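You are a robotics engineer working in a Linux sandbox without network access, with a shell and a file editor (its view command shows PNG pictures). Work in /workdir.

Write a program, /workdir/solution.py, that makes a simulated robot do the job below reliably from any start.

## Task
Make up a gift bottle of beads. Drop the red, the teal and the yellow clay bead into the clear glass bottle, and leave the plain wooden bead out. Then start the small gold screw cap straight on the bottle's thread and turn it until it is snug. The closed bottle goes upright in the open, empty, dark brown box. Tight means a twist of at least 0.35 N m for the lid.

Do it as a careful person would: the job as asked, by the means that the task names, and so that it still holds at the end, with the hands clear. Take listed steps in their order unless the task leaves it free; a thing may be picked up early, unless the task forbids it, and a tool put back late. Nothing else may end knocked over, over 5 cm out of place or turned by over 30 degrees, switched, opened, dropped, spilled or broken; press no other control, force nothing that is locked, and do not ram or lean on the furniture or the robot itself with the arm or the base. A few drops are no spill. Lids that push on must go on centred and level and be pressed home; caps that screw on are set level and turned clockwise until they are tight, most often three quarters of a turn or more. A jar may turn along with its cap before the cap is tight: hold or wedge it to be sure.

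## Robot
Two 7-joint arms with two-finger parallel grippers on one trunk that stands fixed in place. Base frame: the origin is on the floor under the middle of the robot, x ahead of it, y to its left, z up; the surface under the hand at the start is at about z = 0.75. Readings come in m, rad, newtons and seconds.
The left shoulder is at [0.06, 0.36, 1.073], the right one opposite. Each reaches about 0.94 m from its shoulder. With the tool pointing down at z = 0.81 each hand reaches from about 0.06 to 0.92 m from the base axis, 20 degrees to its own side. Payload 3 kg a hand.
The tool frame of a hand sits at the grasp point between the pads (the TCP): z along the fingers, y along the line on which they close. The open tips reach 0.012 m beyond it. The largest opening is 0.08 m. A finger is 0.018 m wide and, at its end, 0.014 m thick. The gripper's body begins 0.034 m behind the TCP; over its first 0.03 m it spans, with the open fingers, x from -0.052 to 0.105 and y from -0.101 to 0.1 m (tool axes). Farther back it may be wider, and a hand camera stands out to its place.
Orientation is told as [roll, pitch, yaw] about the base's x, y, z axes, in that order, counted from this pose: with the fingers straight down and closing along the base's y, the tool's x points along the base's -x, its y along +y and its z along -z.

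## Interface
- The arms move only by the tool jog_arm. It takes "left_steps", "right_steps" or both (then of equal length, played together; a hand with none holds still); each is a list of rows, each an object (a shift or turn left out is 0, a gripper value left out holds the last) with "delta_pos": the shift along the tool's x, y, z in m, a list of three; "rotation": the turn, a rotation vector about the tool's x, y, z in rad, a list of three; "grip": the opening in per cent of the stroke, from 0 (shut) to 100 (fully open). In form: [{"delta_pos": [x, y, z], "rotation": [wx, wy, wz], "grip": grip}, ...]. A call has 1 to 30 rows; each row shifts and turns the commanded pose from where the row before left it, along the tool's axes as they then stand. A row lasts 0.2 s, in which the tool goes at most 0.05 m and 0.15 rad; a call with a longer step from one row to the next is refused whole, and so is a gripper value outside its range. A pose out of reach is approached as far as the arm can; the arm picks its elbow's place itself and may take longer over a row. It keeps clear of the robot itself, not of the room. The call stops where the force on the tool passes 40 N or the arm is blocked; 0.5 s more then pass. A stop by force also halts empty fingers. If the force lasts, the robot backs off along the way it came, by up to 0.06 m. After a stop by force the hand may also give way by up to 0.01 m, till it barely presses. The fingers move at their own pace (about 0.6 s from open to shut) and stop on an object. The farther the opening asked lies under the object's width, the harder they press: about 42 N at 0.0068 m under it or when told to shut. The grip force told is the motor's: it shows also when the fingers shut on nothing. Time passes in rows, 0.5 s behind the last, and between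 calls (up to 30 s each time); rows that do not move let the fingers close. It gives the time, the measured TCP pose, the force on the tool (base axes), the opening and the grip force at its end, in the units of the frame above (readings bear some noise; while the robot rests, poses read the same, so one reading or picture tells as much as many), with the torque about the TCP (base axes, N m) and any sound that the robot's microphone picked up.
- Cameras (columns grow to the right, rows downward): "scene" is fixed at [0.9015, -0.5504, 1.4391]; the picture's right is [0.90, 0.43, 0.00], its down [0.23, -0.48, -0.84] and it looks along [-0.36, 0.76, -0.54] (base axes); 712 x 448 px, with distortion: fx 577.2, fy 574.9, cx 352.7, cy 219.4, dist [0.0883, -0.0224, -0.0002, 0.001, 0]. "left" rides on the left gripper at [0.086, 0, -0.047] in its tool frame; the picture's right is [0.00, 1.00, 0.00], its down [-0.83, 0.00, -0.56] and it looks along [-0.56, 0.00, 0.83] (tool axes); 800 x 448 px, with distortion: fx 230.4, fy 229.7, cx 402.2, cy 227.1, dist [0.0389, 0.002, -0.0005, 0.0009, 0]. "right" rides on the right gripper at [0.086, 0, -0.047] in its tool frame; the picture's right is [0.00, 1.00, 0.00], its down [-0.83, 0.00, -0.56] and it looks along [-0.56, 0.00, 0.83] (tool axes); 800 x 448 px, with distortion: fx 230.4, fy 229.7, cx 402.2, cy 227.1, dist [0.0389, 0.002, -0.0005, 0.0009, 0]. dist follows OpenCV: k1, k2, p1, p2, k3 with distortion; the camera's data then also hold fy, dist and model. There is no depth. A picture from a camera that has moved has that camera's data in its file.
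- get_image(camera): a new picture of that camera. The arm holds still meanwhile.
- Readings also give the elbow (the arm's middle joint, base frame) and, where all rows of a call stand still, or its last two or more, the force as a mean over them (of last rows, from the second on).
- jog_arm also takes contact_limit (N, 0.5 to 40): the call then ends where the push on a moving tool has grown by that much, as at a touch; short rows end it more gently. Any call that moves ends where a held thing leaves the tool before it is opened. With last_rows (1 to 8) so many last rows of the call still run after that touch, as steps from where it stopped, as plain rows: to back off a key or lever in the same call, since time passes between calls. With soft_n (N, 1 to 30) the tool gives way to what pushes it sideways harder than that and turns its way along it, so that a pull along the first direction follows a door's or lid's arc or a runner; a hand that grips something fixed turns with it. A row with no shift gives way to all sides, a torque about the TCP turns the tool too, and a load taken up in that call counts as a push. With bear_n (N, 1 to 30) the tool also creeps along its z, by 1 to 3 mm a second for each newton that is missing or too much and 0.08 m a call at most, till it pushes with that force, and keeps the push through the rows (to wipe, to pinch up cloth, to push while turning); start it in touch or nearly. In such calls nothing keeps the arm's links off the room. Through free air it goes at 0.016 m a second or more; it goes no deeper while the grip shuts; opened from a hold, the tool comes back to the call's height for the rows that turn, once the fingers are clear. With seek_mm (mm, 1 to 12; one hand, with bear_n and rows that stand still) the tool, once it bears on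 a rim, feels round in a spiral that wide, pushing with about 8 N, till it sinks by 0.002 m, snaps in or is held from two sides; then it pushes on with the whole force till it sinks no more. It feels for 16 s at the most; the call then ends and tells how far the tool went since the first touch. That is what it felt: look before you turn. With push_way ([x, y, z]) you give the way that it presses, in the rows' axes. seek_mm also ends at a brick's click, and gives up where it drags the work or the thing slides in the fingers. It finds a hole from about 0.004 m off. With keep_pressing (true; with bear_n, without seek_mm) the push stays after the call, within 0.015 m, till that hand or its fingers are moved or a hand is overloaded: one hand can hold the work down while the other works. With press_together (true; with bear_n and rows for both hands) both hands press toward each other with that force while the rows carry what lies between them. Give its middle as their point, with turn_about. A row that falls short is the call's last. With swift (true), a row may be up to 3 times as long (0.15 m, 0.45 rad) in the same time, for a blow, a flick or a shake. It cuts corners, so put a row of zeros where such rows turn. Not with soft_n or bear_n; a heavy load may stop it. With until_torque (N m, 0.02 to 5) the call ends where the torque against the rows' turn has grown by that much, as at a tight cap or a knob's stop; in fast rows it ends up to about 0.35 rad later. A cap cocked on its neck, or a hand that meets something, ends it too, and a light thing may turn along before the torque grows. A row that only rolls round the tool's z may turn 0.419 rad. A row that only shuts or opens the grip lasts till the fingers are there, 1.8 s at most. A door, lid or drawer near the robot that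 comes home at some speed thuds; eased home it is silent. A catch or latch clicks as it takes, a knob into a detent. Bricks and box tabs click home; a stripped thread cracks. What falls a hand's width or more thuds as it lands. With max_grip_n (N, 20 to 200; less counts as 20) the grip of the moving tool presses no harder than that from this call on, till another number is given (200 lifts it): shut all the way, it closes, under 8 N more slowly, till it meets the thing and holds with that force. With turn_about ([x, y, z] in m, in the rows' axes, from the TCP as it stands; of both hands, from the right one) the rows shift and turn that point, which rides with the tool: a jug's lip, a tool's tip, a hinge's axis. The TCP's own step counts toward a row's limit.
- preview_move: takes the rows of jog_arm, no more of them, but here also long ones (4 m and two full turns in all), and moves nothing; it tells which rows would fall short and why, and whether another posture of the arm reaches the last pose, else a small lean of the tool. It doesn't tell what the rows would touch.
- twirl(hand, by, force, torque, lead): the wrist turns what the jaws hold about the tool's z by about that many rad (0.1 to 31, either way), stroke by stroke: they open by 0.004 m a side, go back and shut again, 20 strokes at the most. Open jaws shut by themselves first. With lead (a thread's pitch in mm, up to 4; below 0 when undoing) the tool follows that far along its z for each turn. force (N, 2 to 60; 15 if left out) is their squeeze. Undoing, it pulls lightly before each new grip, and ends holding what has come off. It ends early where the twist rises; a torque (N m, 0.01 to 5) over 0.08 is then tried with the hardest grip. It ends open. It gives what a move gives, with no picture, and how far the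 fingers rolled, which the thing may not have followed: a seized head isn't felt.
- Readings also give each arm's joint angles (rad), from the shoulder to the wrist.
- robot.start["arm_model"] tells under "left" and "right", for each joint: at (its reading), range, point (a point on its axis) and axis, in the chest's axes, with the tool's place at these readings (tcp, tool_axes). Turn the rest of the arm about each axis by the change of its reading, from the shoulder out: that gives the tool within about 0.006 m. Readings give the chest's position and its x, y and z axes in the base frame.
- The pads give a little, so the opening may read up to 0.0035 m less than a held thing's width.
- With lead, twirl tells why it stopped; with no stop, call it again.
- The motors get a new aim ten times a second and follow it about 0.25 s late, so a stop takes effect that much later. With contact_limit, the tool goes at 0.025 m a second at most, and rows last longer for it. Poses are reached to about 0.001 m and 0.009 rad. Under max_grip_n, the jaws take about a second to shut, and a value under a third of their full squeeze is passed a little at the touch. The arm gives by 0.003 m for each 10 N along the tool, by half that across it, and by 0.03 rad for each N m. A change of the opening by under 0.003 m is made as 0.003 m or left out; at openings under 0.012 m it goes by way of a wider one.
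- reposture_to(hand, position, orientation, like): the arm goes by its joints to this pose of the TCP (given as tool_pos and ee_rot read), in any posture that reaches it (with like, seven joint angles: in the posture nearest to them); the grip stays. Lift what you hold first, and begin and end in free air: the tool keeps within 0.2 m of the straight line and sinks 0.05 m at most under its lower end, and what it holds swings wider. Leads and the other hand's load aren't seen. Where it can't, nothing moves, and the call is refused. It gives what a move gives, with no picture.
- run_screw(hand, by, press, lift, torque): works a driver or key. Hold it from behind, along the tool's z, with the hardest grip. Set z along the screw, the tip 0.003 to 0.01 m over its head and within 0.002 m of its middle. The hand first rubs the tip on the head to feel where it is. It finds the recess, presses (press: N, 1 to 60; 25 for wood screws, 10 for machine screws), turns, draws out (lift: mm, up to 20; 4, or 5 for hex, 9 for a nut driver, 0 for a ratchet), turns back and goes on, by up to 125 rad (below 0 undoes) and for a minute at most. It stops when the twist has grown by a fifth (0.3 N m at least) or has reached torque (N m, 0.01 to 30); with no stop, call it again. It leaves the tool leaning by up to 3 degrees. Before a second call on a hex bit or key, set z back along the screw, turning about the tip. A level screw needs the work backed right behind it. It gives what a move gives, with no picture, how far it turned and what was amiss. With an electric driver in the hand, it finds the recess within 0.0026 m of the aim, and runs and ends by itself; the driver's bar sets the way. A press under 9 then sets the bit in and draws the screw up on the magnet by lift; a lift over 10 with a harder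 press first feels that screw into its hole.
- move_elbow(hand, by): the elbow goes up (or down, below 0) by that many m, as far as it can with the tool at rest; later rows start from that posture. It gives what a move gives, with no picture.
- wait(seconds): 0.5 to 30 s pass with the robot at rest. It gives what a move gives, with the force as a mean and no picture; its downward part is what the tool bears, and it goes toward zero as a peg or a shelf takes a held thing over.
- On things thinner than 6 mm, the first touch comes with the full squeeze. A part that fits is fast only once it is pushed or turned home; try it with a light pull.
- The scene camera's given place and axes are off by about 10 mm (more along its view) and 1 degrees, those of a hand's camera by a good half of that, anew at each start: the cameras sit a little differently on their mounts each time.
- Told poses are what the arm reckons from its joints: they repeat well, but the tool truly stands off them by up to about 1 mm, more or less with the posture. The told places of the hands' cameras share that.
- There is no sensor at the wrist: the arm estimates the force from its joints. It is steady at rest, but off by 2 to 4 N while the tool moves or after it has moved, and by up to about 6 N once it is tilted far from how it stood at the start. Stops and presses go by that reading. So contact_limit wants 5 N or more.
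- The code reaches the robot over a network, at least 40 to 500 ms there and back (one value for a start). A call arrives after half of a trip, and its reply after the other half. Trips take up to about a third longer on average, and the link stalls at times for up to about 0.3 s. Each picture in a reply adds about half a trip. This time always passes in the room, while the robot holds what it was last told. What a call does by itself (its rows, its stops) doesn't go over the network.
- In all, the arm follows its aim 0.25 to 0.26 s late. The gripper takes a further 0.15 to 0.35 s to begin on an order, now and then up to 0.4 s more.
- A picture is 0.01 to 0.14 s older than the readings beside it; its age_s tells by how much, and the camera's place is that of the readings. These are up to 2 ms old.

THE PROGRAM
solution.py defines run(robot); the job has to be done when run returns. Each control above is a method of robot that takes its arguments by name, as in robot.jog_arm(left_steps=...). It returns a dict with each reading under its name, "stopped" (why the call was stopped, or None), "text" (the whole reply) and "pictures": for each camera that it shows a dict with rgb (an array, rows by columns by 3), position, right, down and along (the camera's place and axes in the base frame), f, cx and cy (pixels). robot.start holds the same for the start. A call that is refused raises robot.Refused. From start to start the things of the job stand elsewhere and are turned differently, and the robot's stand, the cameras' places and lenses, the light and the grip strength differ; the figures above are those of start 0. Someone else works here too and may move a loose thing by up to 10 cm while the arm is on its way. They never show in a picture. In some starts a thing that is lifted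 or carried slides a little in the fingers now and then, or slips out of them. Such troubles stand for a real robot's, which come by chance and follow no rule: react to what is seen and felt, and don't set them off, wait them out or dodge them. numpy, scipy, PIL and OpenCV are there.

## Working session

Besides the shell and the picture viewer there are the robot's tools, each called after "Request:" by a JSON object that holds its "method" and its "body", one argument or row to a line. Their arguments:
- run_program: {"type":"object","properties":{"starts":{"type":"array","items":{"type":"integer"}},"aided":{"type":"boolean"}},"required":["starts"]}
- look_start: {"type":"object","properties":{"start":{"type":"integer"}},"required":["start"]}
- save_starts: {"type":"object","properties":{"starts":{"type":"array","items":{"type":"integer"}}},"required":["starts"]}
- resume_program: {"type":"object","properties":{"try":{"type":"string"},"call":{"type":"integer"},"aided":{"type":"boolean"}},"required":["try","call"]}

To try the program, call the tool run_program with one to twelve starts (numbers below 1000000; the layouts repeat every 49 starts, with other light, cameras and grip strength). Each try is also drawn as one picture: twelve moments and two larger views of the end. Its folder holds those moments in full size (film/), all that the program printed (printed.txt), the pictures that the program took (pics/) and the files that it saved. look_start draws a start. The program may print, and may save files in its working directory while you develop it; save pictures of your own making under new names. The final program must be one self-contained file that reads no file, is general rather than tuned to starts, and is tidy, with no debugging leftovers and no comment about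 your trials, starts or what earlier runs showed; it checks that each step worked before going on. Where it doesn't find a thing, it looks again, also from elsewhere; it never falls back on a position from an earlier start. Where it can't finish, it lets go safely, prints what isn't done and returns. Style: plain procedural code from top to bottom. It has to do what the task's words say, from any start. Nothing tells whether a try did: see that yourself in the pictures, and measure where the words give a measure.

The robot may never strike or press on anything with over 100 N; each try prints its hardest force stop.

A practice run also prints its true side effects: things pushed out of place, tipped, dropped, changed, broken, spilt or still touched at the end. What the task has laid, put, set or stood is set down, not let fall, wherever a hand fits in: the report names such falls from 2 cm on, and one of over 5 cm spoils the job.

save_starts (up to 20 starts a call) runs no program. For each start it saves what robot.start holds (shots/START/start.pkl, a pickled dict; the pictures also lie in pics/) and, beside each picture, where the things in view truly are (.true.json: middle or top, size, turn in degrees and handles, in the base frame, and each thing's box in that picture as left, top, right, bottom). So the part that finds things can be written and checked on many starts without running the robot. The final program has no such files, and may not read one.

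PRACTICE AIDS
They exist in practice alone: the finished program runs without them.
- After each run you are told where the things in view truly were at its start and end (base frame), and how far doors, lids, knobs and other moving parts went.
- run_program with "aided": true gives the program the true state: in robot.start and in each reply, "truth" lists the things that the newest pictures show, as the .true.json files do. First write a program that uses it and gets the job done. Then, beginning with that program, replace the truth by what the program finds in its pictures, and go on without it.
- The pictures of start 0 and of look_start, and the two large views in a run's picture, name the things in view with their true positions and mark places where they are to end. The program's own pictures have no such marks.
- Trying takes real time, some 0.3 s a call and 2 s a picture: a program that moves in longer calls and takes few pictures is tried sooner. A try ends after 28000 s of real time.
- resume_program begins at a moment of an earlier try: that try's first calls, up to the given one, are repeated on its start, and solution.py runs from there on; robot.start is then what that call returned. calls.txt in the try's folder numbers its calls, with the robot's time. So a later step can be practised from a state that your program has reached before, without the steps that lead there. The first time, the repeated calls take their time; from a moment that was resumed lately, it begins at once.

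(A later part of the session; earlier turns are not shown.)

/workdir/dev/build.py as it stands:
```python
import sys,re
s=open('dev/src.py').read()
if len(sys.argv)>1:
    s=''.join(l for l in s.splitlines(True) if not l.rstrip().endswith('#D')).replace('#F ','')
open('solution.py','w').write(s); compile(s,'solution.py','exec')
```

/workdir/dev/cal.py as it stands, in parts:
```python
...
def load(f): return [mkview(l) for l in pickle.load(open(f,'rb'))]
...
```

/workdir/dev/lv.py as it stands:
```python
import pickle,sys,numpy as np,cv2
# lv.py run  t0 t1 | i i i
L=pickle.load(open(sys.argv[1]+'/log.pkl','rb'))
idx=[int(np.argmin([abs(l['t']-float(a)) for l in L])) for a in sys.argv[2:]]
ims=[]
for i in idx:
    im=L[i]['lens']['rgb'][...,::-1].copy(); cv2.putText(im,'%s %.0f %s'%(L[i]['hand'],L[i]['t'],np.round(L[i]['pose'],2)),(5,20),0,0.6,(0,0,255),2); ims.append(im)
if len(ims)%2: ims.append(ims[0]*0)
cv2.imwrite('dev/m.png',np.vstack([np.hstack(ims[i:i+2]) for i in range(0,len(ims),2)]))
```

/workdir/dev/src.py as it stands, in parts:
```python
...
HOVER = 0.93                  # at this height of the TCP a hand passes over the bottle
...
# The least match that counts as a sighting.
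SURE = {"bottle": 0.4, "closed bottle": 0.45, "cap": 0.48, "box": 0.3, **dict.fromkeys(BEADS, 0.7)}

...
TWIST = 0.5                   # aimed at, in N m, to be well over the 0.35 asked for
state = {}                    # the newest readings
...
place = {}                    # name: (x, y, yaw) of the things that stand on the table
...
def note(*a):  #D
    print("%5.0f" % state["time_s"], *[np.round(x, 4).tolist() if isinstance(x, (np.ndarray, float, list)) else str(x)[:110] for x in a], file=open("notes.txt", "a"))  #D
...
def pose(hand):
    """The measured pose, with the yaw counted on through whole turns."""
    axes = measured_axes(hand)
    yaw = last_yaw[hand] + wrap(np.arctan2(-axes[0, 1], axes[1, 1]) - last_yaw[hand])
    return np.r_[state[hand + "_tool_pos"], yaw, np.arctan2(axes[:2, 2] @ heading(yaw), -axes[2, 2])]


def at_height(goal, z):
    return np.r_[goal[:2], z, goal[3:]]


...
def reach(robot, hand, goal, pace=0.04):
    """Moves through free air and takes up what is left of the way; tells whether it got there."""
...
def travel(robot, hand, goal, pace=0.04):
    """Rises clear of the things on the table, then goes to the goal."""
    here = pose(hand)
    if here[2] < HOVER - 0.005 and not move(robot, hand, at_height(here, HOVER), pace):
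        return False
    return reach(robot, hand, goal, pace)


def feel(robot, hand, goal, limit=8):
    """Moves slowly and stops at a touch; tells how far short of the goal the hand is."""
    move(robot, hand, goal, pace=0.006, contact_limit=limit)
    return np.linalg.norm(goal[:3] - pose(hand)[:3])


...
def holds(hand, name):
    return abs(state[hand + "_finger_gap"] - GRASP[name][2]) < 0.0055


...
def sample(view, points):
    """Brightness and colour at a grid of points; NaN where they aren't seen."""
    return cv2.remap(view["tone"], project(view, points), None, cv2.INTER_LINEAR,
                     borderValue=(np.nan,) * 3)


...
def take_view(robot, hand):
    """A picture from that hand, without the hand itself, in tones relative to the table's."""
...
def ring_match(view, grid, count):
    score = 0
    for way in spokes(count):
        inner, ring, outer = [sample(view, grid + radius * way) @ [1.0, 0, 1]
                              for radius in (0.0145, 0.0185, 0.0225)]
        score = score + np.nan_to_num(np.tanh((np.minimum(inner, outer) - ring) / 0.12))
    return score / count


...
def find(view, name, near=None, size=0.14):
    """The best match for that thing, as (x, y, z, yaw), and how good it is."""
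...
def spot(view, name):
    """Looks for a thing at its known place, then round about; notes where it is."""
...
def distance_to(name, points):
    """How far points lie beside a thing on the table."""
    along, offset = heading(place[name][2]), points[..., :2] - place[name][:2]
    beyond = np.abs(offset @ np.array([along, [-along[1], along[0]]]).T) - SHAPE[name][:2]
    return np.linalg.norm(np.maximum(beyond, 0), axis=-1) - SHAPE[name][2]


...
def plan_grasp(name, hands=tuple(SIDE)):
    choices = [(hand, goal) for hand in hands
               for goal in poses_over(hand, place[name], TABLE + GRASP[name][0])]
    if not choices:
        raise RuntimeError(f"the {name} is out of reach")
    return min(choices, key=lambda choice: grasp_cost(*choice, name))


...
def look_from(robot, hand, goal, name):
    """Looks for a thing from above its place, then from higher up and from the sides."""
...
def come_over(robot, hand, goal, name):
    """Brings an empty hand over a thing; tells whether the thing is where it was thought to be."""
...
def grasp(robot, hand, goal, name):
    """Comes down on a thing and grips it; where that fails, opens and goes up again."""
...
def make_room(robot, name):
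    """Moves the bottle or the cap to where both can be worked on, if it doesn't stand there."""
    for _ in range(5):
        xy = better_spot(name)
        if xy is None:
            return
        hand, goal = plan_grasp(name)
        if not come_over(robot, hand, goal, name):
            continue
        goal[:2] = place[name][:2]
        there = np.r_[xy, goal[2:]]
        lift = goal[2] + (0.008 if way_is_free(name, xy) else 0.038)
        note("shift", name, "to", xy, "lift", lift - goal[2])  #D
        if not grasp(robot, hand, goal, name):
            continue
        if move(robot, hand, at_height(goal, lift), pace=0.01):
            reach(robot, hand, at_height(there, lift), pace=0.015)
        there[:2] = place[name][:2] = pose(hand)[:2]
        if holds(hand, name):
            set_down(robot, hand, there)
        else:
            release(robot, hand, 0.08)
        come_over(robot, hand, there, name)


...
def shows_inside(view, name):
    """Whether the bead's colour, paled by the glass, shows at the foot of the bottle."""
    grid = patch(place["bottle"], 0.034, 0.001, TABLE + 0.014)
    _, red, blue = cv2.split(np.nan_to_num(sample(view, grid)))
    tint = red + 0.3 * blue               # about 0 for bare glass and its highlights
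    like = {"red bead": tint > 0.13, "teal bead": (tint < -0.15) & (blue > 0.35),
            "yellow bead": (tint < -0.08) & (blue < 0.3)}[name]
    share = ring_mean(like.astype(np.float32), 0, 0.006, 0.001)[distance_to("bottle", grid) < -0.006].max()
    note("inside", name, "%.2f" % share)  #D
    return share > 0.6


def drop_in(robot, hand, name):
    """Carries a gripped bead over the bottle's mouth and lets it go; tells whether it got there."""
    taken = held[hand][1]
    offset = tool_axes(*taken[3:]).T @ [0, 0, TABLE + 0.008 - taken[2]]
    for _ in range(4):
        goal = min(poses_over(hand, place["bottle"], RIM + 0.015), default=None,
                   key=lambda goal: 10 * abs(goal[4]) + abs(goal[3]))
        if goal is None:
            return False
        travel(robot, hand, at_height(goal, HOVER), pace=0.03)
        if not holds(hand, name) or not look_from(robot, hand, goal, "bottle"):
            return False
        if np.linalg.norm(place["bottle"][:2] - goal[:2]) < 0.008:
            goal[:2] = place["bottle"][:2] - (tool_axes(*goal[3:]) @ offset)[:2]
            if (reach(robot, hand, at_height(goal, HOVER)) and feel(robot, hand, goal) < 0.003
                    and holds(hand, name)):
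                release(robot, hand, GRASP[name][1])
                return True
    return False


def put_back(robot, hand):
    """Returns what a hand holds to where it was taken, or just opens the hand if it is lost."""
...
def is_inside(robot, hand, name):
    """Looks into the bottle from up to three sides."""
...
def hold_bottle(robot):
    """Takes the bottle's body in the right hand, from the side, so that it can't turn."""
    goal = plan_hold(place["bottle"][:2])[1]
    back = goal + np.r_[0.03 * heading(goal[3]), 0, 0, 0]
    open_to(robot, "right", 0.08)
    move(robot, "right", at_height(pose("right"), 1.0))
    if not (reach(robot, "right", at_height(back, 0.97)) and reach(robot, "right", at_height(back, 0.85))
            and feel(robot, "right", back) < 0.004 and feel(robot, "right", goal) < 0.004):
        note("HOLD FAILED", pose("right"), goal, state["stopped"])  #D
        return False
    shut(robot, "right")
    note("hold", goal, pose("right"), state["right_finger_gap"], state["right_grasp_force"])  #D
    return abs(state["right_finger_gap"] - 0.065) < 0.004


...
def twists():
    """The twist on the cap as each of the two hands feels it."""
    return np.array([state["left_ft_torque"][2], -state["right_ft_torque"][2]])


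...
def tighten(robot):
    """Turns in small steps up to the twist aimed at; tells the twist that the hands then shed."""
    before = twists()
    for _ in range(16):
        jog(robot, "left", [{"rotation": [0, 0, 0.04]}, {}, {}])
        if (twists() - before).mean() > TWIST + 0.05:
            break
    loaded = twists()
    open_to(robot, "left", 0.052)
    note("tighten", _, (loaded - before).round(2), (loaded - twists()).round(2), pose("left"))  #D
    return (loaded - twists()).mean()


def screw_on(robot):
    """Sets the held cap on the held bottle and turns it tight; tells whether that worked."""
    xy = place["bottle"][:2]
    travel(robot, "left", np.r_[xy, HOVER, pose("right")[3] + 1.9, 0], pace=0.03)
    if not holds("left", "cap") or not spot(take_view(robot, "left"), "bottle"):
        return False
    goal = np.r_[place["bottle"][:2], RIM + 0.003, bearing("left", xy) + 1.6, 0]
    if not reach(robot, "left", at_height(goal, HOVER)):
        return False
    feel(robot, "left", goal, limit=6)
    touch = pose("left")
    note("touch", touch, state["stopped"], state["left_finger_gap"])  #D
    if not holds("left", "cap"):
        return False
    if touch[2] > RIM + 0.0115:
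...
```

```bash
cd /workdir && python - <<'E'
s=open('dev/src.py').read()
def rep(a,b):
    global s
    assert s.count(a)==1,(s.count(a),a)
    s=s.replace(a,b)
rep('''        inner, ring, outer = [sample(view, grid + radius * way) @ [1.0, 0, 1]
                              for radius in (0.0145, 0.0185, 0.0225)]
        score = score + np.nan_to_num(np.tanh((np.minimum(inner, outer) - ring) / 0.12))
    return score / count
''','''        inner, ring, outer = [sample(view, grid + radius * way) @ np.float32([[1, 0], [0, 0], [1, 1]])
                              for radius in (0.0145, 0.0185, 0.0225)]
        match = np.tanh((np.minimum(inner, outer) - ring) / [0.12, 0.06]).mean(-1)
        score = score + np.nan_to_num(np.maximum(match, -0.15))
    return score / count
''')
rep('SURE = {"bottle": 0.4,','SURE = {"bottle": 0.34,')
rep('return share > 0.6','return share > 0.4')
rep('''        hand, goal = plan_grasp(name)
        if not come_over(robot, hand, goal, name):
            continue
        goal[:2] = place[name][:2]
        if not grasp(robot, hand, goal, name):
            continue
        if not drop_in(robot, hand, name):
            put_back(robot, hand)
        if is_inside(robot, hand, name):
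            del place[name]
            return
''','''        hand, goal = plan_grasp(name)
        if come_over(robot, hand, goal, name):
            goal[:2] = place[name][:2]
            if not grasp(robot, hand, goal, name):
                continue
            if not drop_in(robot, hand, name):
                put_back(robot, hand)
        elif distance_to("bottle", place[name]) > 0:
            continue
        if is_inside(robot, hand, name):
            del place[name]
            return
''')
rep('''            if (reach(robot, hand, at_height(goal, HOVER)) and feel(robot, hand, goal) < 0.003
                    and holds(hand, name)):
''','''            if (reach(robot, hand, at_height(goal, HOVER)) and feel(robot, hand, goal) < 0.003
                    and holds(hand, name)):
                note("last look", find(take_view(robot, hand), "bottle", place["bottle"], 0.016), place["bottle"])  #D
''')
rep('''    if not (reach(robot, "right", at_height(back, 0.97)) and reach(robot, "right", at_height(back, 0.85))
            and feel''','''    reach(robot, "right", at_height(back, 0.97)), reach(robot, "right", at_height(back, 0.86))  #D
    note("hold look", find(take_view(robot, "right"), "bottle", place["bottle"], 0.016), place["bottle"])  #D
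    if not (reach(robot, "right", at_height(back, 0.86))
            and feel''')
rep('''    travel(robot, "left", np.r_[xy, HOVER, pose("right")[3] + 1.9, 0], pace=0.03)
    if not holds("left", "cap") or not spot(take_view(robot, "left"), "bottle"):
        return False
''','''    above = np.r_[xy, HOVER, pose("right")[3] + 1.9, 0]
    travel(robot, "left", above, pace=0.03)
    if not holds("left", "cap") or not look_from(robot, "left", above, "bottle"):
        return False
''')
rep('''        if (twists() - before).mean() > TWIST + 0.05:
''','''        note("  t", (twists() - before).round(2), round(pose("left")[3], 3), [(t["name"][:4], t["yaw"]) for t in state.get("truth") or [] if t["name"] in ("lid", "gift bottle")])  #D
        if (twists() - before).mean() > TWIST + 0.05:
''')
open('dev/src.py','w').write(s)
E
python dev/build.py
```

```text
(no output)
```

Request:
{"method": "run_program", "body": {
  "starts": [2,0,5,1],
  "aided": true
}}

```text
start 2: the program crashed; ended at 279 s after 158 calls; force stops 0; side effects: gift bottle is still touched; gift bottle/cap is still touched; picture: runs/019_start2/film.png
truly, at the start (base frame, m): clay bead middle [0.615, 0.094, 0.758], turned 103.0 degrees; gift bottle middle [0.667, -0.119, 0.814], turned 89.0 degrees; clay bead middle [0.612, -0.326, 0.758], turned -175.0 degrees; clay bead middle [0.778, -0.078, 0.758], turned 99.0 degrees; kraft gift box inside top [0.71, 0.248, 0.752], turned -62.0 degrees; kraft gift box middle [0.71, 0.248, 0.765], turned -62.0 degrees; lid middle [0.72, 0.0, 0.758], turned 0.0 degrees; wooden plaque middle [0.865, 0.115, 0.756], turned -90.0 degrees
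truly, at the end (base frame, m): clay bead middle [0.615, -0.116, 0.762], turned 125.0 degrees; gift bottle middle [0.626, -0.13, 0.814], turned 88.0 degrees; clay bead middle [0.619, -0.136, 0.764], turned -29.0 degrees; clay bead middle [0.614, -0.12, 0.778], turned -18.0 degrees; kraft gift box inside top [0.71, 0.248, 0.752], turned -62.0 degrees; lid middle [0.626, -0.13, 0.876], turned 3.0 degrees; badge front middle [0.87, -0.13, 0.754], turned -90.0 degrees; wood bead middle [0.64, -0.38, 0.758], turned 0.0 degrees; badge back middle [0.87, -0.21, 0.753], turned -90.0 degrees; badge front middle [0.93, -0.13, 0.754], turned -90.0 degrees; badge back middle [0.93, -0.21, 0.753], turned -90.0 degrees; plain card middle [0.9, -0.32, 0.75], turned -90.0 degrees; wooden plaque middle [0.865, 0.115, 0.756], turned -90.0 degrees; wooden rosette middle [0.96, -0.01, 0.754], turned -90.0 degrees; badge front middle [0.99, -0.13, 0.754], turned -90.0 degrees; badge back middle [0.99, -0.21, 0.753], turned -90.0 degrees
Traceback (most recent call last):
  File "solution.py", line 987, in run
    close_bottle(robot)
    ~~~~~~~~~~~~^^^^^^^
  File "solution.py", line 903, in close_bottle
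    closed = holds("left", "cap") and hold_bottle(robot) and screw_on(robot)
                                                             ~~~~~~~~^^^^^^^
  File "solution.py", line 885, in screw_on
    twist = tighten(robot)
  File "solution.py", line 851, in tighten
    note("  t", (twists() - before).round(2), round(pose("left")[3], 3), [(t["name"][:4], t["yaw"]) for t in state.get("truth") or [] if t["name"] in ("lid", "gift bottle")])  #D
    ~~~~^^^^^^^^^^^^^^^^^^^^^^^^^^^^^^^^^^^^^^^^^^^^^^^^^^^^^^^^^^^^^^^^^^^^^^^^^^^^^^^^^^^^^^^^^^^^^^^^^^^^^^^^^^^^^^^^^^^^^^^^^^^^^^^^^^^^^^^^^^^^^^^^^^^^^^^^^^^^^^^^^^^^^^
  File "solution.py", line 51, in note
    print("%5.0f" % state["time_s"], *[np.round(x, 4).tolist() if isinstance(x, (np.ndarray, float, list)) else str(x)[:110] for x in a], file=open("notes.txt", "a"))  #D
                                       ~~~~~~~~^^^^^^
numpy._core._exceptions._UFuncNoLoopError: ufunc 'multiply' did not contain a loop with signature matching types (dtype('<U32'), dtype('float64')) -> None

start 0: the program crashed; ended at 306 s after 161 calls; force stops 0; side effects: gift bottle is still touched; gift bottle/cap is still touched; picture: runs/019_start0/film.png
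truly, at the start (base frame, m): clay bead middle [0.732, 0.126, 0.758], turned -141.0 degrees; gift bottle middle [0.837, 0.016, 0.814], turned 98.0 degrees; clay bead middle [0.616, -0.017, 0.758], turned -131.0 degrees; clay bead middle [0.659, -0.024, 0.758], turned -32.0 degrees; kraft gift box inside top [0.619, 0.176, 0.752], turned 91.0 degrees; wood bead middle [0.59, -0.33, 0.758], turned 0.0 degrees; badge back middle [0.82, -0.16, 0.753], turned -90.0 degrees
truly, at the end (base frame, m): clay bead middle [0.6, -0.178, 0.764], turned 77.0 degrees; gift bottle middle [0.593, -0.162, 0.814], turned 97.0 degrees; clay bead middle [0.579, -0.175, 0.762], turned 35.0 degrees; clay bead middle [0.595, -0.151, 0.762], turned -134.0 degrees; kraft gift box inside top [0.619, 0.176, 0.752], turned 91.0 degrees; lid middle [0.593, -0.162, 0.874], turned 90.0 degrees; badge back middle [0.82, -0.16, 0.753], turned -90.0 degrees; badge front middle [0.82, -0.08, 0.754], turned -90.0 degrees; plain card middle [0.85, -0.27, 0.75], turned -90.0 degrees; badge back middle [0.88, -0.16, 0.753], turned -90.0 degrees; badge front middle [0.88, -0.08, 0.754], turned -90.0 degrees; gift tag middle [0.83, -0.395, 0.751], turned -90.0 degrees; kraft gift box middle [0.619, 0.176, 0.765], turned 91.0 degrees; badge back middle [0.94, -0.16, 0.753], turned -90.0 degrees; badge front middle [0.94, -0.08, 0.754], turned -90.0 degrees; wooden rosette middle [0.91, 0.04, 0.754], turned -90.0 degrees
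truly, parts that move: glue gun trigger slides from 0 (shut) to 14 (open) mm: -0 at the start, -0 to -0 on the way, -0 at the end; glue gun base power switch turns from -7 (shut) to 7 (open) degrees: -7 at the start, -7 to -7 on the way, -7 at the end
Traceback (most recent call last):
  File "solution.py", line 987, in run
    close_bottle(robot)
    ~~~~~~~~~~~~^^^^^^^
  File "solution.py", line 903, in close_bottle
    closed = holds("left", "cap") and hold_bottle(robot) and screw_on(robot)
                                                             ~~~~~~~~^^^^^^^
  File "solution.py", line 885, in screw_on
    twist = tighten(robot)
  File "solution.py", line 851, in tighten
    note("  t", (twists() - before).round(2), round(pose("left")[3], 3), [(t["name"][:4], t["yaw"]) for t in state.get("truth") or [] if t["name"] in ("lid", "gift bottle")])  #D
    ~~~~^^^^^^^^^^^^^^^^^^^^^^^^^^^^^^^^^^^^^^^^^^^^^^^^^^^^^^^^^^^^^^^^^^^^^^^^^^^^^^^^^^^^^^^^^^^^^^^^^^^^^^^^^^^^^^^^^^^^^^^^^^^^^^^^^^^^^^^^^^^^^^^^^^^^^^^^^^^^^^^^^^^^^^
  File "solution.py", line 51, in note
    print("%5.0f" % state["time_s"], *[np.round(x, 4).tolist() if isinstance(x, (np.ndarray, float, list)) else str(x)[:110] for x in a], file=open("notes.txt", "a"))  #D
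                                       ~~~~~~~~^^^^^^
numpy._core._exceptions._UFuncNoLoopError: ufunc 'multiply' did not contain a loop with signature matching types (dtype('<U32'), dtype('float64')) -> None

start 5: the program ran to its end; ended at 286 s after 201 calls; force stops 0; side effects: none; picture: runs/019_start5/film.png
truly, at the start (base frame, m): clay bead middle [0.79, 0.079, 0.758], turned 58.0 degrees; gift bottle middle [0.598, -0.095, 0.814], turned 85.0 degrees; clay bead middle [0.758, -0.192, 0.758], turned 157.0 degrees; clay bead middle [0.776, -0.331, 0.758], turned 26.0 degrees; kraft gift box inside top [0.584, 0.334, 0.752], turned -113.0 degrees; wood bead middle [0.59, -0.33, 0.758], turned 0.0 degrees; plain card middle [0.85, -0.27, 0.75], turned -90.0 degrees; badge back middle [0.82, -0.16, 0.753], turned -90.0 degrees; gift tag middle [0.83, -0.395, 0.751], turned -90.0 degrees; kraft gift box middle [0.584, 0.334, 0.765], turned -113.0 degrees; lid middle [0.67, 0.05, 0.758], turned 0.0 degrees
truly, at the end (base frame, m): clay bead middle [0.582, -0.088, 0.764], turned 47.0 degrees; gift bottle middle [0.598, -0.095, 0.814], turned 85.0 degrees; clay bead middle [0.616, -0.091, 0.762], turned -157.0 degrees; clay bead middle [0.61, -0.109, 0.764], turned -11.0 degrees; kraft gift box inside top [0.584, 0.334, 0.752], turned -113.0 degrees; kraft gift box middle [0.584, 0.334, 0.765], turned -113.0 degrees; wood bead middle [0.59, -0.33, 0.758], turned 0.0 degrees
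truly, parts that move: glue gun trigger slides from 0 (shut) to 14 (open) mm: -0 at the start, -0 to -0 on the way, -0 at the end; glue gun base power switch turns from -7 (shut) to 7 (open) degrees: -7 at the start, -7 to -7 on the way, -7 at the end; roller embosser plate slides from 0 (shut) to 250 (open) mm: 0 at the start, 0 to 0 on the way, 0 at the end; roller embosser folder turns from 0 (shut) to 110 (open) degrees: -0 at the start, -0 to -0 on the way, -0 at the end
not done: the cap is nowhere to be seen

start 1: the program ran to its end; ended at 128 s after 100 calls; force stops 0; side effects: gift bottle tipped; picture: runs/019_start1/film.png
truly, at the start (base frame, m): clay bead middle [0.553, 0.1, 0.758], turned 76.0 degrees; gift bottle middle [0.68, 0.023, 0.814], turned -16.0 degrees; clay bead middle [0.764, -0.168, 0.758], turned 128.0 degrees; clay bead middle [0.766, -0.403, 0.758], turned -2.0 degrees; kraft gift box inside top [0.633, 0.401, 0.752], turned 98.0 degrees; kraft gift box middle [0.633, 0.401, 0.765], turned 98.0 degrees; wood bead middle [0.59, -0.28, 0.758], turned 0.0 degrees; lid middle [0.67, 0.1, 0.758], turned 0.0 degrees
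truly, at the end (base frame, m): clay bead middle [0.553, 0.1, 0.758], turned 76.0 degrees; gift bottle middle [0.597, 0.012, 0.783], turned -69.0 degrees; clay bead middle [0.764, -0.168, 0.758], turned 128.0 degrees; clay bead middle [0.766, -0.403, 0.758], turned -2.0 degrees; kraft gift box inside top [0.633, 0.401, 0.752], turned 98.0 degrees; wood bead middle [0.59, -0.28, 0.758], turned 0.0 degrees; kraft gift box middle [0.633, 0.401, 0.765], turned 98.0 degrees
not done: the bottle is nowhere to be seen
```

```bash
cd /workdir; cut -c1-200 runs/019_start1/notes.txt; echo; cut -c1-200 runs/019_start5/notes.txt; ls runs/019_start1 runs/019_start1/film; sed -n 20,45p runs/019_start1/calls.txt
```

```text
   38 survey {'bott': 8, 'cap': 6, 'box': 5, 'red ': 6, 'teal': 9, 'yell': 6} [3.6, 3.4, 2.1, -1.5, 8.8, -0.0, 2.1, 5.2, -4.9, -1.7, 2.2, 0.9] rms 1.96
   38 edge 0.508
   60 see bottle [0.6788, 0.0239, 0.0] s 0.46 d 1.5 err [-1.2, 0.9]
   60 shift bottle to [0.638, -0.055] lift 0.008
   67 grasp bottle left [0.6788, 0.0239, 0.872, -0.4971, 0.0] gap 0.0 F 23.4
   67 GRASP FAILED bottle [0.6788, 0.0243, 0.8714, -0.499, 0.005] None
   71 MISS bottle 0.19
   73 MISS bottle 0.28
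   75 MISS bottle 0.16
   78 MISS bottle 0.30

   36 survey {'bott': 6, 'cap': 9, 'box': 5, 'red ': 9, 'teal': 9, 'yell': 7} [-3.3, 1.4, 2.1, -4.3, -3.8, -3.8, -0.9, 2.7, -3.0, 14.7, -7.7, -12.1] rms 0.34
   36 edge 0.508
   60 see red bead [0.7894, 0.0793, 0.0] s 0.99 d 0.6 err [-0.6, 0.3]
   70 grasp red bead left [0.7894, 0.0793, 0.7647, 0.5163, 0.05] gap 0.0 F 5.2
   70 GRASP FAILED red bead [0.7901, 0.0796, 0.7642, 0.5217, 0.054] None
   78 see red bead [0.7508, 0.1181, 0.0] s 0.99 d 54.8 err [-0.2, 0.1]
   81 see red bead [0.7505, 0.1191, 0.0] s 1.00 d 1.0 err [-0.5, 1.1]
   91 grasp red bead left [0.7505, 0.1191, 0.7645, 0.154, 0.0] gap 0.0199 F 18.7
   96 see bottle [0.5975, -0.0949, 0.0] s 0.45 d 1.0 err [-0.5, 0.1]
   98 last look (array([ 0.59728445, -0.09453105,  0.8608    ,  0.        ]), 0.517407786546373) [0.5975, -0.0949, 0.0]
  101 see bottle [0.5975, -0.0943, 0.0] s 0.45 d 0.6 err [-0.5, 0.7]
  101 inside red bead 1.00
  113 see teal bead [0.7577, -0.1926, 0.0] s 0.98 d 0.6 err [-0.3, -0.6]
  125 grasp teal bead right [0.7577, -0.1926, 0.7645, -0.0583, 0.0] gap 0.0199 F 17.9
  132 see bottle [0.5973, -0.0959, 0.0] s 0.45 d 1.6 err [-0.7, -0.9]
  135 last look (array([ 0.59808445, -0.09573105,  0.8608    ,  0.        ]), 0.5036762915870822) [0.5973, -0.0959, 0.0]
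  140 see bottle [0.5979, -0.0959, 0.0] s 0.46 d 0.6 err [-0.1, -0.9]
  140 inside teal bead 1.00
  145 see yellow bead [0.7751, -0.3307, 0.0] s 0.96 d 0.7 err [-0.9, 0.3]
  157 grasp yellow bead right [0.7751, -0.3307, 0.7645, 1.513, 0.0] gap 0.0199 F 18.5
  163 see bottle [0.5977, -0.0957, 0.0] s 0.45 d 0.3 err [-0.3, -0.7]
  167 last look (array([ 0.59808445, -0.09573105,  0.8608    ,  0.        ]), 0.5087096634299549) [0.5977, -0.0957, 0.0]
  170 see bottle [0.5977, -0.0959, 0.0] s 0.46 d 0.2 err [-0.3, -0.9]
  170 inside yellow bead 1.00
  174 see bottle [0.5975, -0.0961, 0.0] s 0.45 d 0.3 err [-0.5, -1.1]
  183 see cap [0.6698, 0.0505, 0.0] s 0.66 d 0.2 err [-0.2, 0.5]
  192 grasp cap left [0.6698, 0.0505, 0.7655, -0.4698, 0.0] gap 0.0382 F 31.0
  209 grasp cap left [0.6696, 0.0505, 0.7655, 1.101, 0.0] gap 0.039 F 31.1
  214 STOP left stopped in row 8 (left hand): the held thing left the tool; the commanded pose is now the measured one
  214 LOST cap [0.5932, 0.1031, 0.931, 0.021, 0.005]
  223 see bottle [0.5975, -0.0961, 0.0] s 0.45 d 0.0 err [-0.5, -1.1]
  234 MISS cap 0.39
  235 MISS cap 0.45
  236 MISS cap 0.38
  239 MISS cap 0.27
runs/019_start1:
calls.txt
film
film.png
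log.pkl
map.png
notes.txt
pics
printed.txt
solution.py

runs/019_start1/film:
00_0s.png
01_11s.png
02_16s.png
03_29s.png
04_55s.png
05_67s.png
06_73s.png
07_83s.png
08_97s.png
09_110s.png
10_116s.png
11_128s.png
20 23.0 s jog_arm
21 23.7 s jog_arm
22 25.3 s jog_arm
23 26.0 s jog_arm
24 26.8 s jog_arm
25 26.9 s get_image
26 28.9 s jog_arm
27 29.0 s get_image
28 32.2 s jog_arm
29 32.3 s get_image
30 34.3 s jog_arm
31 34.4 s get_image
32 36.0 s jog_arm
33 36.8 s jog_arm
34 37.6 s jog_arm
35 37.6 s get_image
36 54.8 s jog_arm
37 56.2 s jog_arm
38 59.2 s jog_arm
39 60.0 s jog_arm
40 60.0 s get_image
41 60.9 s jog_arm
42 61.7 s jog_arm
43 64.5 s jog_arm
44 66.7 s jog_arm
45 68.3 s jog_arm
```

View /workdir/runs/019_start1/film.png

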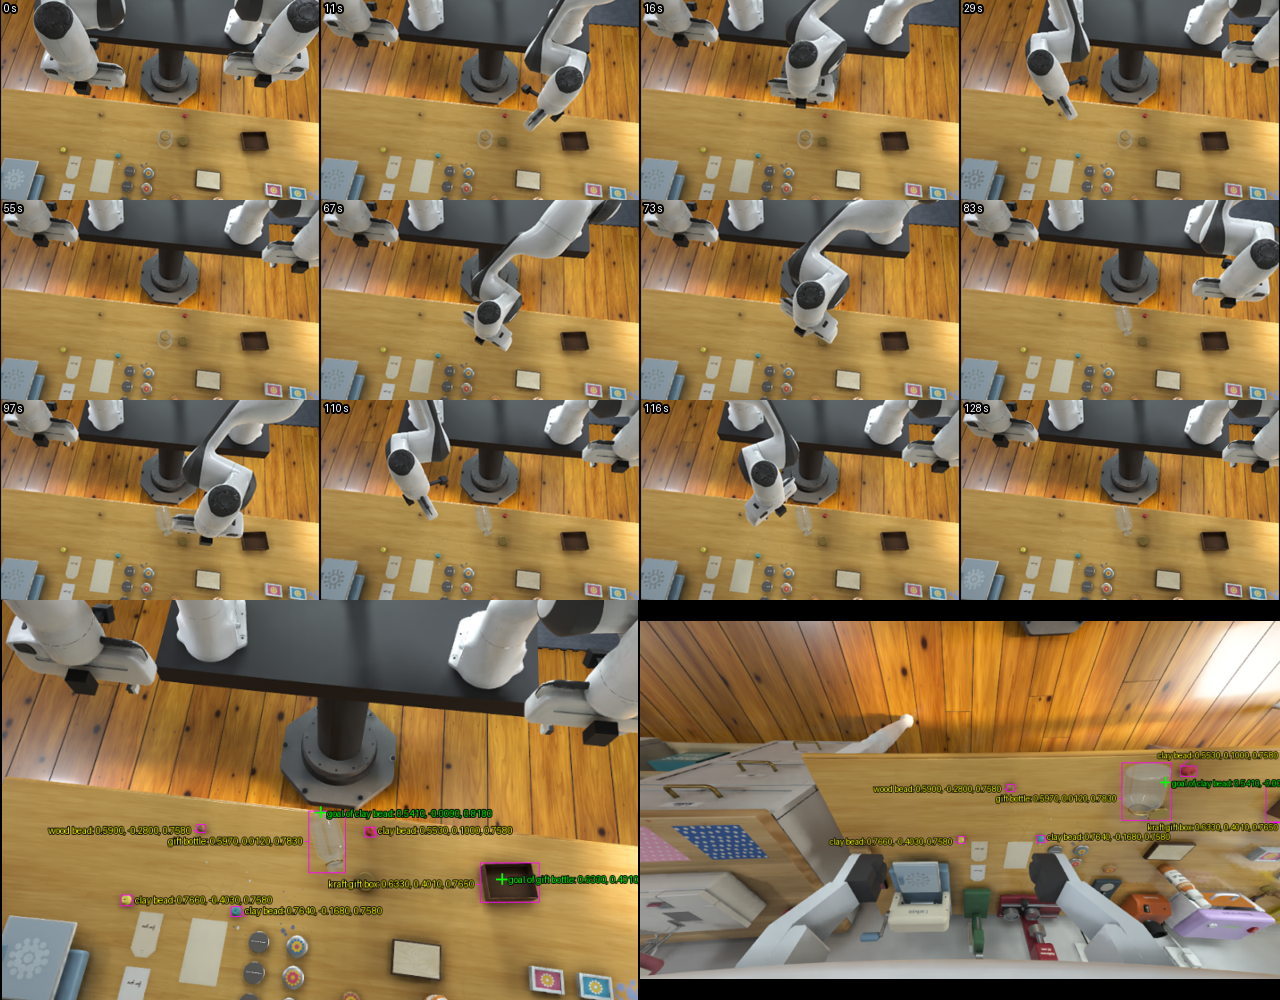

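```bash
cd /workdir && python - <<'E'
import pickle,numpy as np
for run in ('019_start1','019_start5'):
    L=pickle.load(open('runs/%s/log.pkl'%run,'rb'))
    for l in L:
        if (run[-1]=='1' and 36<l['t']<80) or (run[-1]=='5' and 180<l['t']<260):
            print(run,round(l['t']),l['hand'],l['pose'].round(2),[(t['name'],t['centre'],t['tilt']) for t in l['truth'] if t['name'] in('gift bottle','lid')])
E
python dev/lv.py runs/019_start1 60 71; cp dev/m.png dev/m1.png; python dev/lv.py runs/019_start5 223 235
python -c "
import cv2,numpy as np
cv2.imwrite('dev/m.png',np.vstack([cv2.imread('dev/m1.png'),cv2.imread('dev/m.png')]))"
cat > dev/probe.py <<'E'
def run(robot):
    for h in ("left",):
        r = robot.get_image(camera=h)
        print(r["time_s"], r[h+"_tool_pos"], r[h+"_finger_gap"], [(t["name"], t.get("centre"), t.get("tilt")) for t in r["truth"] if t["name"] in ("gift bottle", "lid")])
E
cp dev/probe.py solution.py
```

```text
019_start1 38 right [ 0.7  -0.14  1.06  0.   -0.  ] [('gift bottle', [0.68, 0.023, 0.814], 0), ('lid', [0.67, 0.1, 0.758], 0)]
019_start1 60 left [ 0.68  0.02  0.93 -0.49  0.  ] [('gift bottle', [0.68, 0.023, 0.814], 0), ('lid', [0.67, 0.1, 0.758], 0)]
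019_start1 71 left [ 0.68  0.02  0.93 -0.5   0.  ] [('gift bottle', [0.597, 0.012, 0.783], 90), ('lid', [0.67, 0.1, 0.758], 0)]
019_start1 73 left [ 0.68  0.02  1.01 -0.5  -0.  ] [('gift bottle', [0.597, 0.012, 0.783], 90), ('lid', [0.67, 0.1, 0.758], 0)]
019_start1 75 left [ 0.61  0.06  1.01 -0.5  -0.01] [('gift bottle', [0.597, 0.012, 0.783], 90), ('lid', [0.67, 0.1, 0.758], 0)]
019_start1 78 left [ 0.73 -0.    1.01 -0.5   0.  ] [('gift bottle', [0.597, 0.012, 0.783], 90), ('lid', [0.67, 0.1, 0.758], 0)]
019_start5 183 left [ 0.67  0.05  0.93 -0.47  0.  ] [('gift bottle', [0.598, -0.095, 0.814], 0), ('lid', [0.67, 0.05, 0.758], 0)]
019_start5 223 right [ 0.6  -0.1   0.93  0.45  0.  ] [('gift bottle', [0.598, -0.095, 0.814], 0), ('lid', [0.61, 0.103, 0.758], 180)]
019_start5 234 left [ 0.67  0.05  0.93 -0.48  0.  ] [('gift bottle', [0.598, -0.095, 0.814], 0), ('lid', [0.61, 0.103, 0.758], 180)]
019_start5 235 left [ 0.67  0.05  1.01 -0.47 -0.  ] [('gift bottle', [0.598, -0.095, 0.814], 0), ('lid', [0.61, 0.103, 0.758], 180)]
019_start5 236 left [ 0.6   0.09  1.01 -0.47  0.  ] [('gift bottle', [0.598, -0.095, 0.814], 0), ('lid', [0.61, 0.103, 0.758], 180)]
019_start5 239 left [ 0.72  0.02  1.01 -0.47 -0.  ] [('gift bottle', [0.598, -0.095, 0.814], 0), ('lid', [0.61, 0.103, 0.758], 180)]
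019_start5 246 left [ 0.56  0.32  1.06  0.01 -0.  ] [('gift bottle', [0.598, -0.095, 0.814], 0), ('lid', [0.61, 0.103, 0.758], 180)]
019_start5 249 left [ 0.6   0.22  0.98  0.9  -0.  ] [('gift bottle', [0.598, -0.095, 0.814], 0), ('lid', [0.61, 0.103, 0.758], 180)]
019_start5 254 left [ 0.62  0.1   0.98 -0.9   0.  ] [('gift bottle', [0.598, -0.095, 0.814], 0), ('lid', [0.61, 0.103, 0.758], 180)]
019_start5 257 left [ 0.6  -0.    1.06 -0.   -0.  ] [('gift bottle', [0.598, -0.095, 0.814], 0), ('lid', [0.61, 0.103, 0.758], 180)]
019_start5 259 left [ 0.7   0.14  1.06 -0.   -0.  ] [('gift bottle', [0.598, -0.095, 0.814], 0), ('lid', [0.61, 0.103, 0.758], 180)]
```

View /workdir/dev/m.png

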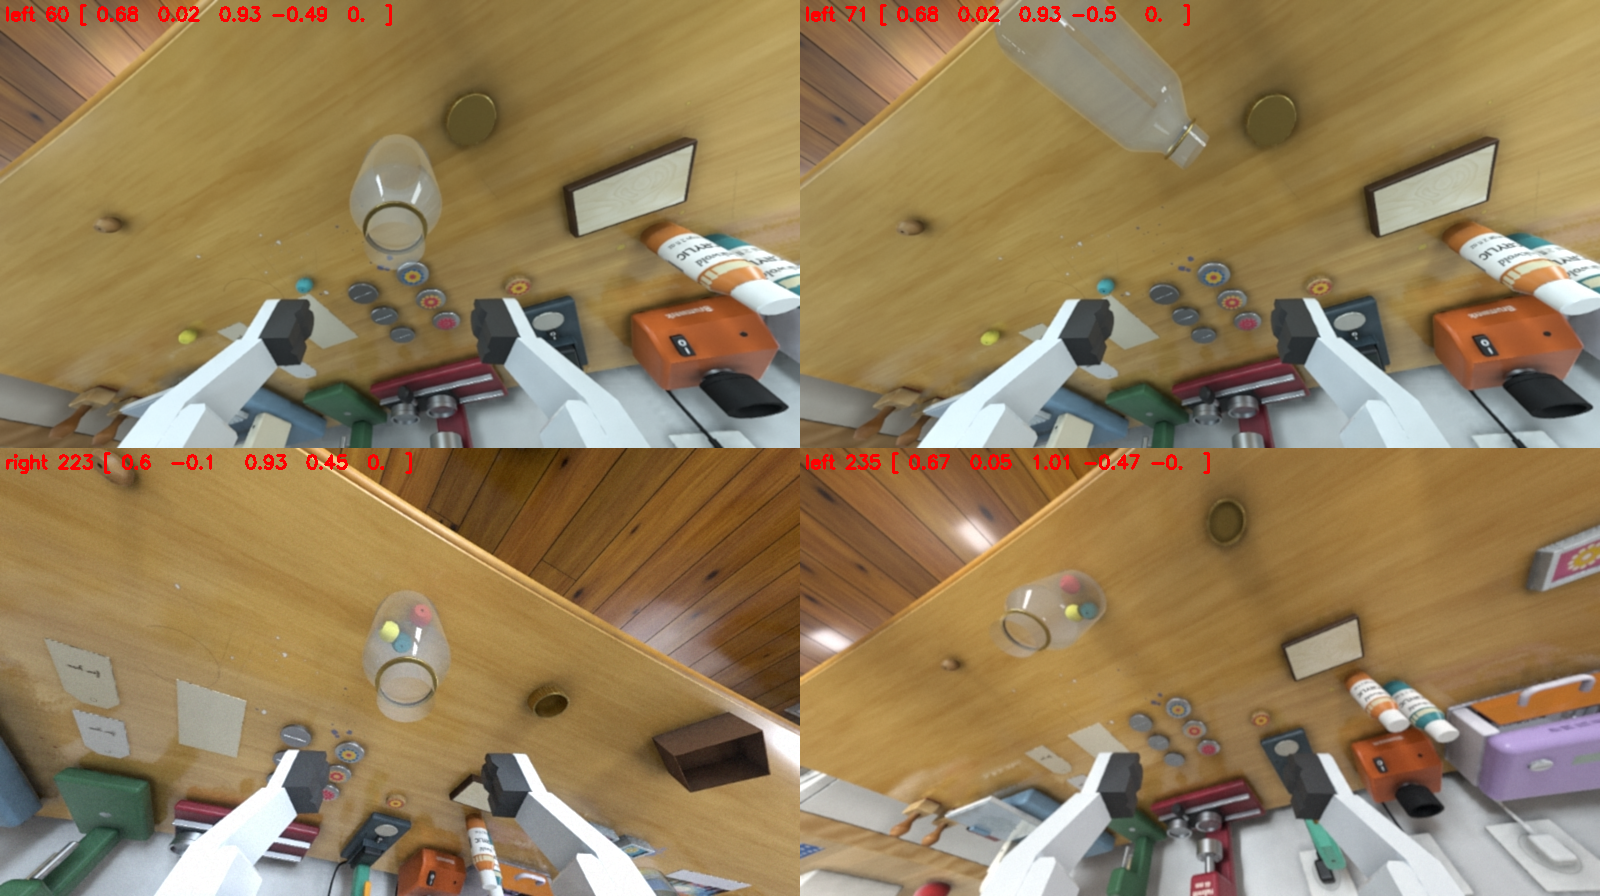

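Request:
{"method": "resume_program", "body": {
  "try": "019_start1",
  "call": 43,
  "aided": true
}}

```text
start 1: the program crashed; ended at 65 s after 1 calls; force stops 0; side effects: gift bottle tipped; picture: runs/020_start1/film.png
truly, at the start (base frame, m): clay bead middle [0.553, 0.1, 0.758], turned 76.0 degrees; gift bottle middle [0.68, 0.023, 0.814], turned -16.0 degrees; clay bead middle [0.764, -0.168, 0.758], turned 128.0 degrees; clay bead middle [0.766, -0.403, 0.758], turned -2.0 degrees; kraft gift box inside top [0.633, 0.401, 0.752], turned 98.0 degrees; kraft gift box middle [0.633, 0.401, 0.765], turned 98.0 degrees; wood bead middle [0.59, -0.28, 0.758], turned 0.0 degrees; lid middle [0.67, 0.1, 0.758], turned 0.0 degrees
truly, at the end (base frame, m): clay bead middle [0.553, 0.1, 0.758], turned 76.0 degrees; gift bottle middle [0.597, 0.012, 0.783], turned -69.0 degrees; clay bead middle [0.764, -0.168, 0.758], turned 128.0 degrees; clay bead middle [0.766, -0.403, 0.758], turned -2.0 degrees; kraft gift box inside top [0.633, 0.401, 0.752], turned 98.0 degrees; lid middle [0.67, 0.1, 0.758], turned 0.0 degrees; badge front middle [0.82, -0.03, 0.754], turned -90.0 degrees; badge back middle [0.82, -0.11, 0.753], turned -90.0 degrees; badge front middle [0.88, -0.03, 0.754], turned -90.0 degrees; wooden plaque middle [0.815, 0.215, 0.756], turned -90.0 degrees; wooden rosette middle [0.91, 0.09, 0.754], turned -90.0 degrees; badge back middle [0.88, -0.11, 0.753], turned -90.0 degrees; badge front middle [0.94, -0.03, 0.754], turned -90.0 degrees; badge back middle [0.94, -0.11, 0.753], turned -90.0 degrees; plain card middle [0.85, -0.22, 0.75], turned -90.0 degrees; separated paint bottle middle [0.895, 0.25, 0.8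], turned -90.0 degrees
Traceback (most recent call last):
  File "solution.py", line 4, in run
    print(r["time_s"], r[h+"_tool_pos"], r[h+"_finger_gap"], [(t["name"], t.get("centre"), t.get("tilt")) for t in r["truth"] if t["name"] in ("gift bottle", "lid")])
          ~^^^^^^^^^^
KeyError: 'time_s'
```

```bash
cd /workdir && cat > solution.py <<'E'
def run(robot):
    r = robot.start
    for i in range(7):
        t = robot.get_image(camera="left")["truth"]
        print(r["time_s"], r["left_tool_pos"], r["stopped"], [(x["centre"], x.get("tilt")) for x in t if x["name"] == "gift bottle"])
        if i < 5:
            r = robot.jog_arm(left_steps=[{"delta_pos": [0, 0, 0.0058]}] * 2, contact_limit=8)
        else:
            r = robot.wait(seconds=0.5)
E
```

```text
(no output)
```

Request:
{"method": "resume_program", "body": {
  "try": "019_start1",
  "call": 42,
  "aided": true
}}

```text
start 1: the program ran to its end; ended at 70 s after 14 calls; force stops 0; side effects: gift bottle tipped; picture: runs/021_start1/film.png
truly, at the start (base frame, m): clay bead middle [0.553, 0.1, 0.758], turned 76.0 degrees; gift bottle middle [0.68, 0.023, 0.814], turned -16.0 degrees; clay bead middle [0.764, -0.168, 0.758], turned 128.0 degrees; clay bead middle [0.766, -0.403, 0.758], turned -2.0 degrees; kraft gift box inside top [0.633, 0.401, 0.752], turned 98.0 degrees; kraft gift box middle [0.633, 0.401, 0.765], turned 98.0 degrees; wood bead middle [0.59, -0.28, 0.758], turned 0.0 degrees; lid middle [0.67, 0.1, 0.758], turned 0.0 degrees
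truly, at the end (base frame, m): clay bead middle [0.553, 0.1, 0.758], turned 76.0 degrees; gift bottle middle [0.597, 0.012, 0.783], turned -69.0 degrees; clay bead middle [0.764, -0.168, 0.758], turned 128.0 degrees; clay bead middle [0.766, -0.403, 0.758], turned -2.0 degrees; kraft gift box inside top [0.633, 0.401, 0.752], turned 98.0 degrees; lid middle [0.67, 0.1, 0.758], turned 0.0 degrees; badge front middle [0.82, -0.03, 0.754], turned -90.0 degrees; badge back middle [0.82, -0.11, 0.753], turned -90.0 degrees; badge front middle [0.88, -0.03, 0.754], turned -90.0 degrees; wooden plaque middle [0.815, 0.215, 0.756], turned -90.0 degrees; wooden rosette middle [0.91, 0.09, 0.754], turned -90.0 degrees; badge back middle [0.88, -0.11, 0.753], turned -90.0 degrees; badge front middle [0.94, -0.03, 0.754], turned -90.0 degrees; badge back middle [0.94, -0.11, 0.753], turned -90.0 degrees; plain card middle [0.85, -0.22, 0.75], turned -90.0 degrees; separated paint bottle middle [0.895, 0.25, 0.8], turned -90.0 degrees
61.7 [0.6792, 0.0244, 0.9302] None [([0.68, 0.023, 0.814], 0)]
62.8 [0.6792, 0.0242, 0.9181] None [([0.608, 0.012, 0.815], 47)]
64.0 [0.679, 0.0243, 0.9067] None [([0.597, 0.012, 0.783], 90)]
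65.1 [0.6792, 0.0242, 0.8948] None [([0.597, 0.012, 0.783], 90)]
66.3 [0.6788, 0.0241, 0.8841] None [([0.597, 0.012, 0.783], 90)]
67.5 [0.6789, 0.0246, 0.8721] None [([0.597, 0.012, 0.783], 90)]
68.7 [0.679, 0.0246, 0.8723] None [([0.597, 0.012, 0.783], 90)]
```

```bash
cd /workdir && cat > solution.py <<'E'
def run(robot):
    r = robot.jog_arm(left_steps=[{"delta_pos": [0, 0, 0.0058]}], contact_limit=8)
    print(r["time_s"], r["left_tool_pos"], r["text"][-300:])
    for i in range(14):
        p = robot.get_image(camera="left")
        print(p["text"][:0], [(x["centre"], x.get("tilt"), x.get("yaw")) for x in p["truth"] if x["name"] == "gift bottle"])
    print(robot.wait(seconds=0.5)["time_s"])
E
```

```text
(no output)
```

Request:
{"method": "resume_program", "body": {
  "try": "019_start1",
  "call": 42,
  "aided": true
}}

```text
start 1: the program ran to its end; ended at 65 s after 16 calls; force stops 0; side effects: gift bottle tipped; picture: runs/022_start1/film.png
truly, at the start (base frame, m): clay bead middle [0.553, 0.1, 0.758], turned 76.0 degrees; gift bottle middle [0.68, 0.023, 0.814], turned -16.0 degrees; clay bead middle [0.764, -0.168, 0.758], turned 128.0 degrees; clay bead middle [0.766, -0.403, 0.758], turned -2.0 degrees; kraft gift box inside top [0.633, 0.401, 0.752], turned 98.0 degrees; kraft gift box middle [0.633, 0.401, 0.765], turned 98.0 degrees; wood bead middle [0.59, -0.28, 0.758], turned 0.0 degrees; lid middle [0.67, 0.1, 0.758], turned 0.0 degrees
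truly, at the end (base frame, m): clay bead middle [0.553, 0.1, 0.758], turned 76.0 degrees; gift bottle middle [0.597, 0.012, 0.783], turned -69.0 degrees; clay bead middle [0.764, -0.168, 0.758], turned 128.0 degrees; clay bead middle [0.766, -0.403, 0.758], turned -2.0 degrees; kraft gift box inside top [0.633, 0.401, 0.752], turned 98.0 degrees; lid middle [0.67, 0.1, 0.758], turned 0.0 degrees; badge front middle [0.82, -0.03, 0.754], turned -90.0 degrees; badge back middle [0.82, -0.11, 0.753], turned -90.0 degrees; badge front middle [0.88, -0.03, 0.754], turned -90.0 degrees; wooden plaque middle [0.815, 0.215, 0.756], turned -90.0 degrees; wooden rosette middle [0.91, 0.09, 0.754], turned -90.0 degrees; badge back middle [0.88, -0.11, 0.753], turned -90.0 degrees; badge front middle [0.94, -0.03, 0.754], turned -90.0 degrees; separated paint bottle middle [0.895, 0.25, 0.8], turned -90.0 degrees; badge back middle [0.94, -0.11, 0.753], turned -90.0 degrees; plain card middle [0.85, -0.22, 0.75], turned -90.0 degrees
62.5 [0.6789, 0.0243, 0.9239] force: 0.0
right_joint angles: [-0.033, -0.503, -0.061, 2.496, -0.03, 1.152, -0.077]
right_elbow: [-0.0202, -0.362, 1.3901]
left joints allow a turn about the tool's z of: [4.014, -2.269]
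chest position: [-0.0001, -0.0001, 1.073]
chest axes: [[1.0, 0.0, 0.0001], [0.0, 1.0, 0.0], [-0.0001, 0.0, 1.0]]
 [([0.624, 0.013, 0.817], 10, -26.0)]
 [([0.623, 0.011, 0.815], 2, -26.0)]
 [([0.602, 0.011, 0.807], 63, -30.0)]
 [([0.597, 0.012, 0.783], 90, -70.0)]
 [([0.597, 0.012, 0.783], 90, -69.0)]
 [([0.597, 0.012, 0.783], 90, -69.0)]
 [([0.597, 0.012, 0.783], 90, -69.0)]
 [([0.597, 0.012, 0.783], 90, -69.0)]
 [([0.597, 0.012, 0.783], 90, -69.0)]
 [([0.597, 0.012, 0.783], 90, -69.0)]
 [([0.597, 0.012, 0.783], 90, -69.0)]
 [([0.597, 0.012, 0.783], 90, -69.0)]
 [([0.597, 0.012, 0.783], 90, -69.0)]
 [([0.597, 0.012, 0.783], 90, -69.0)]
65.2
```

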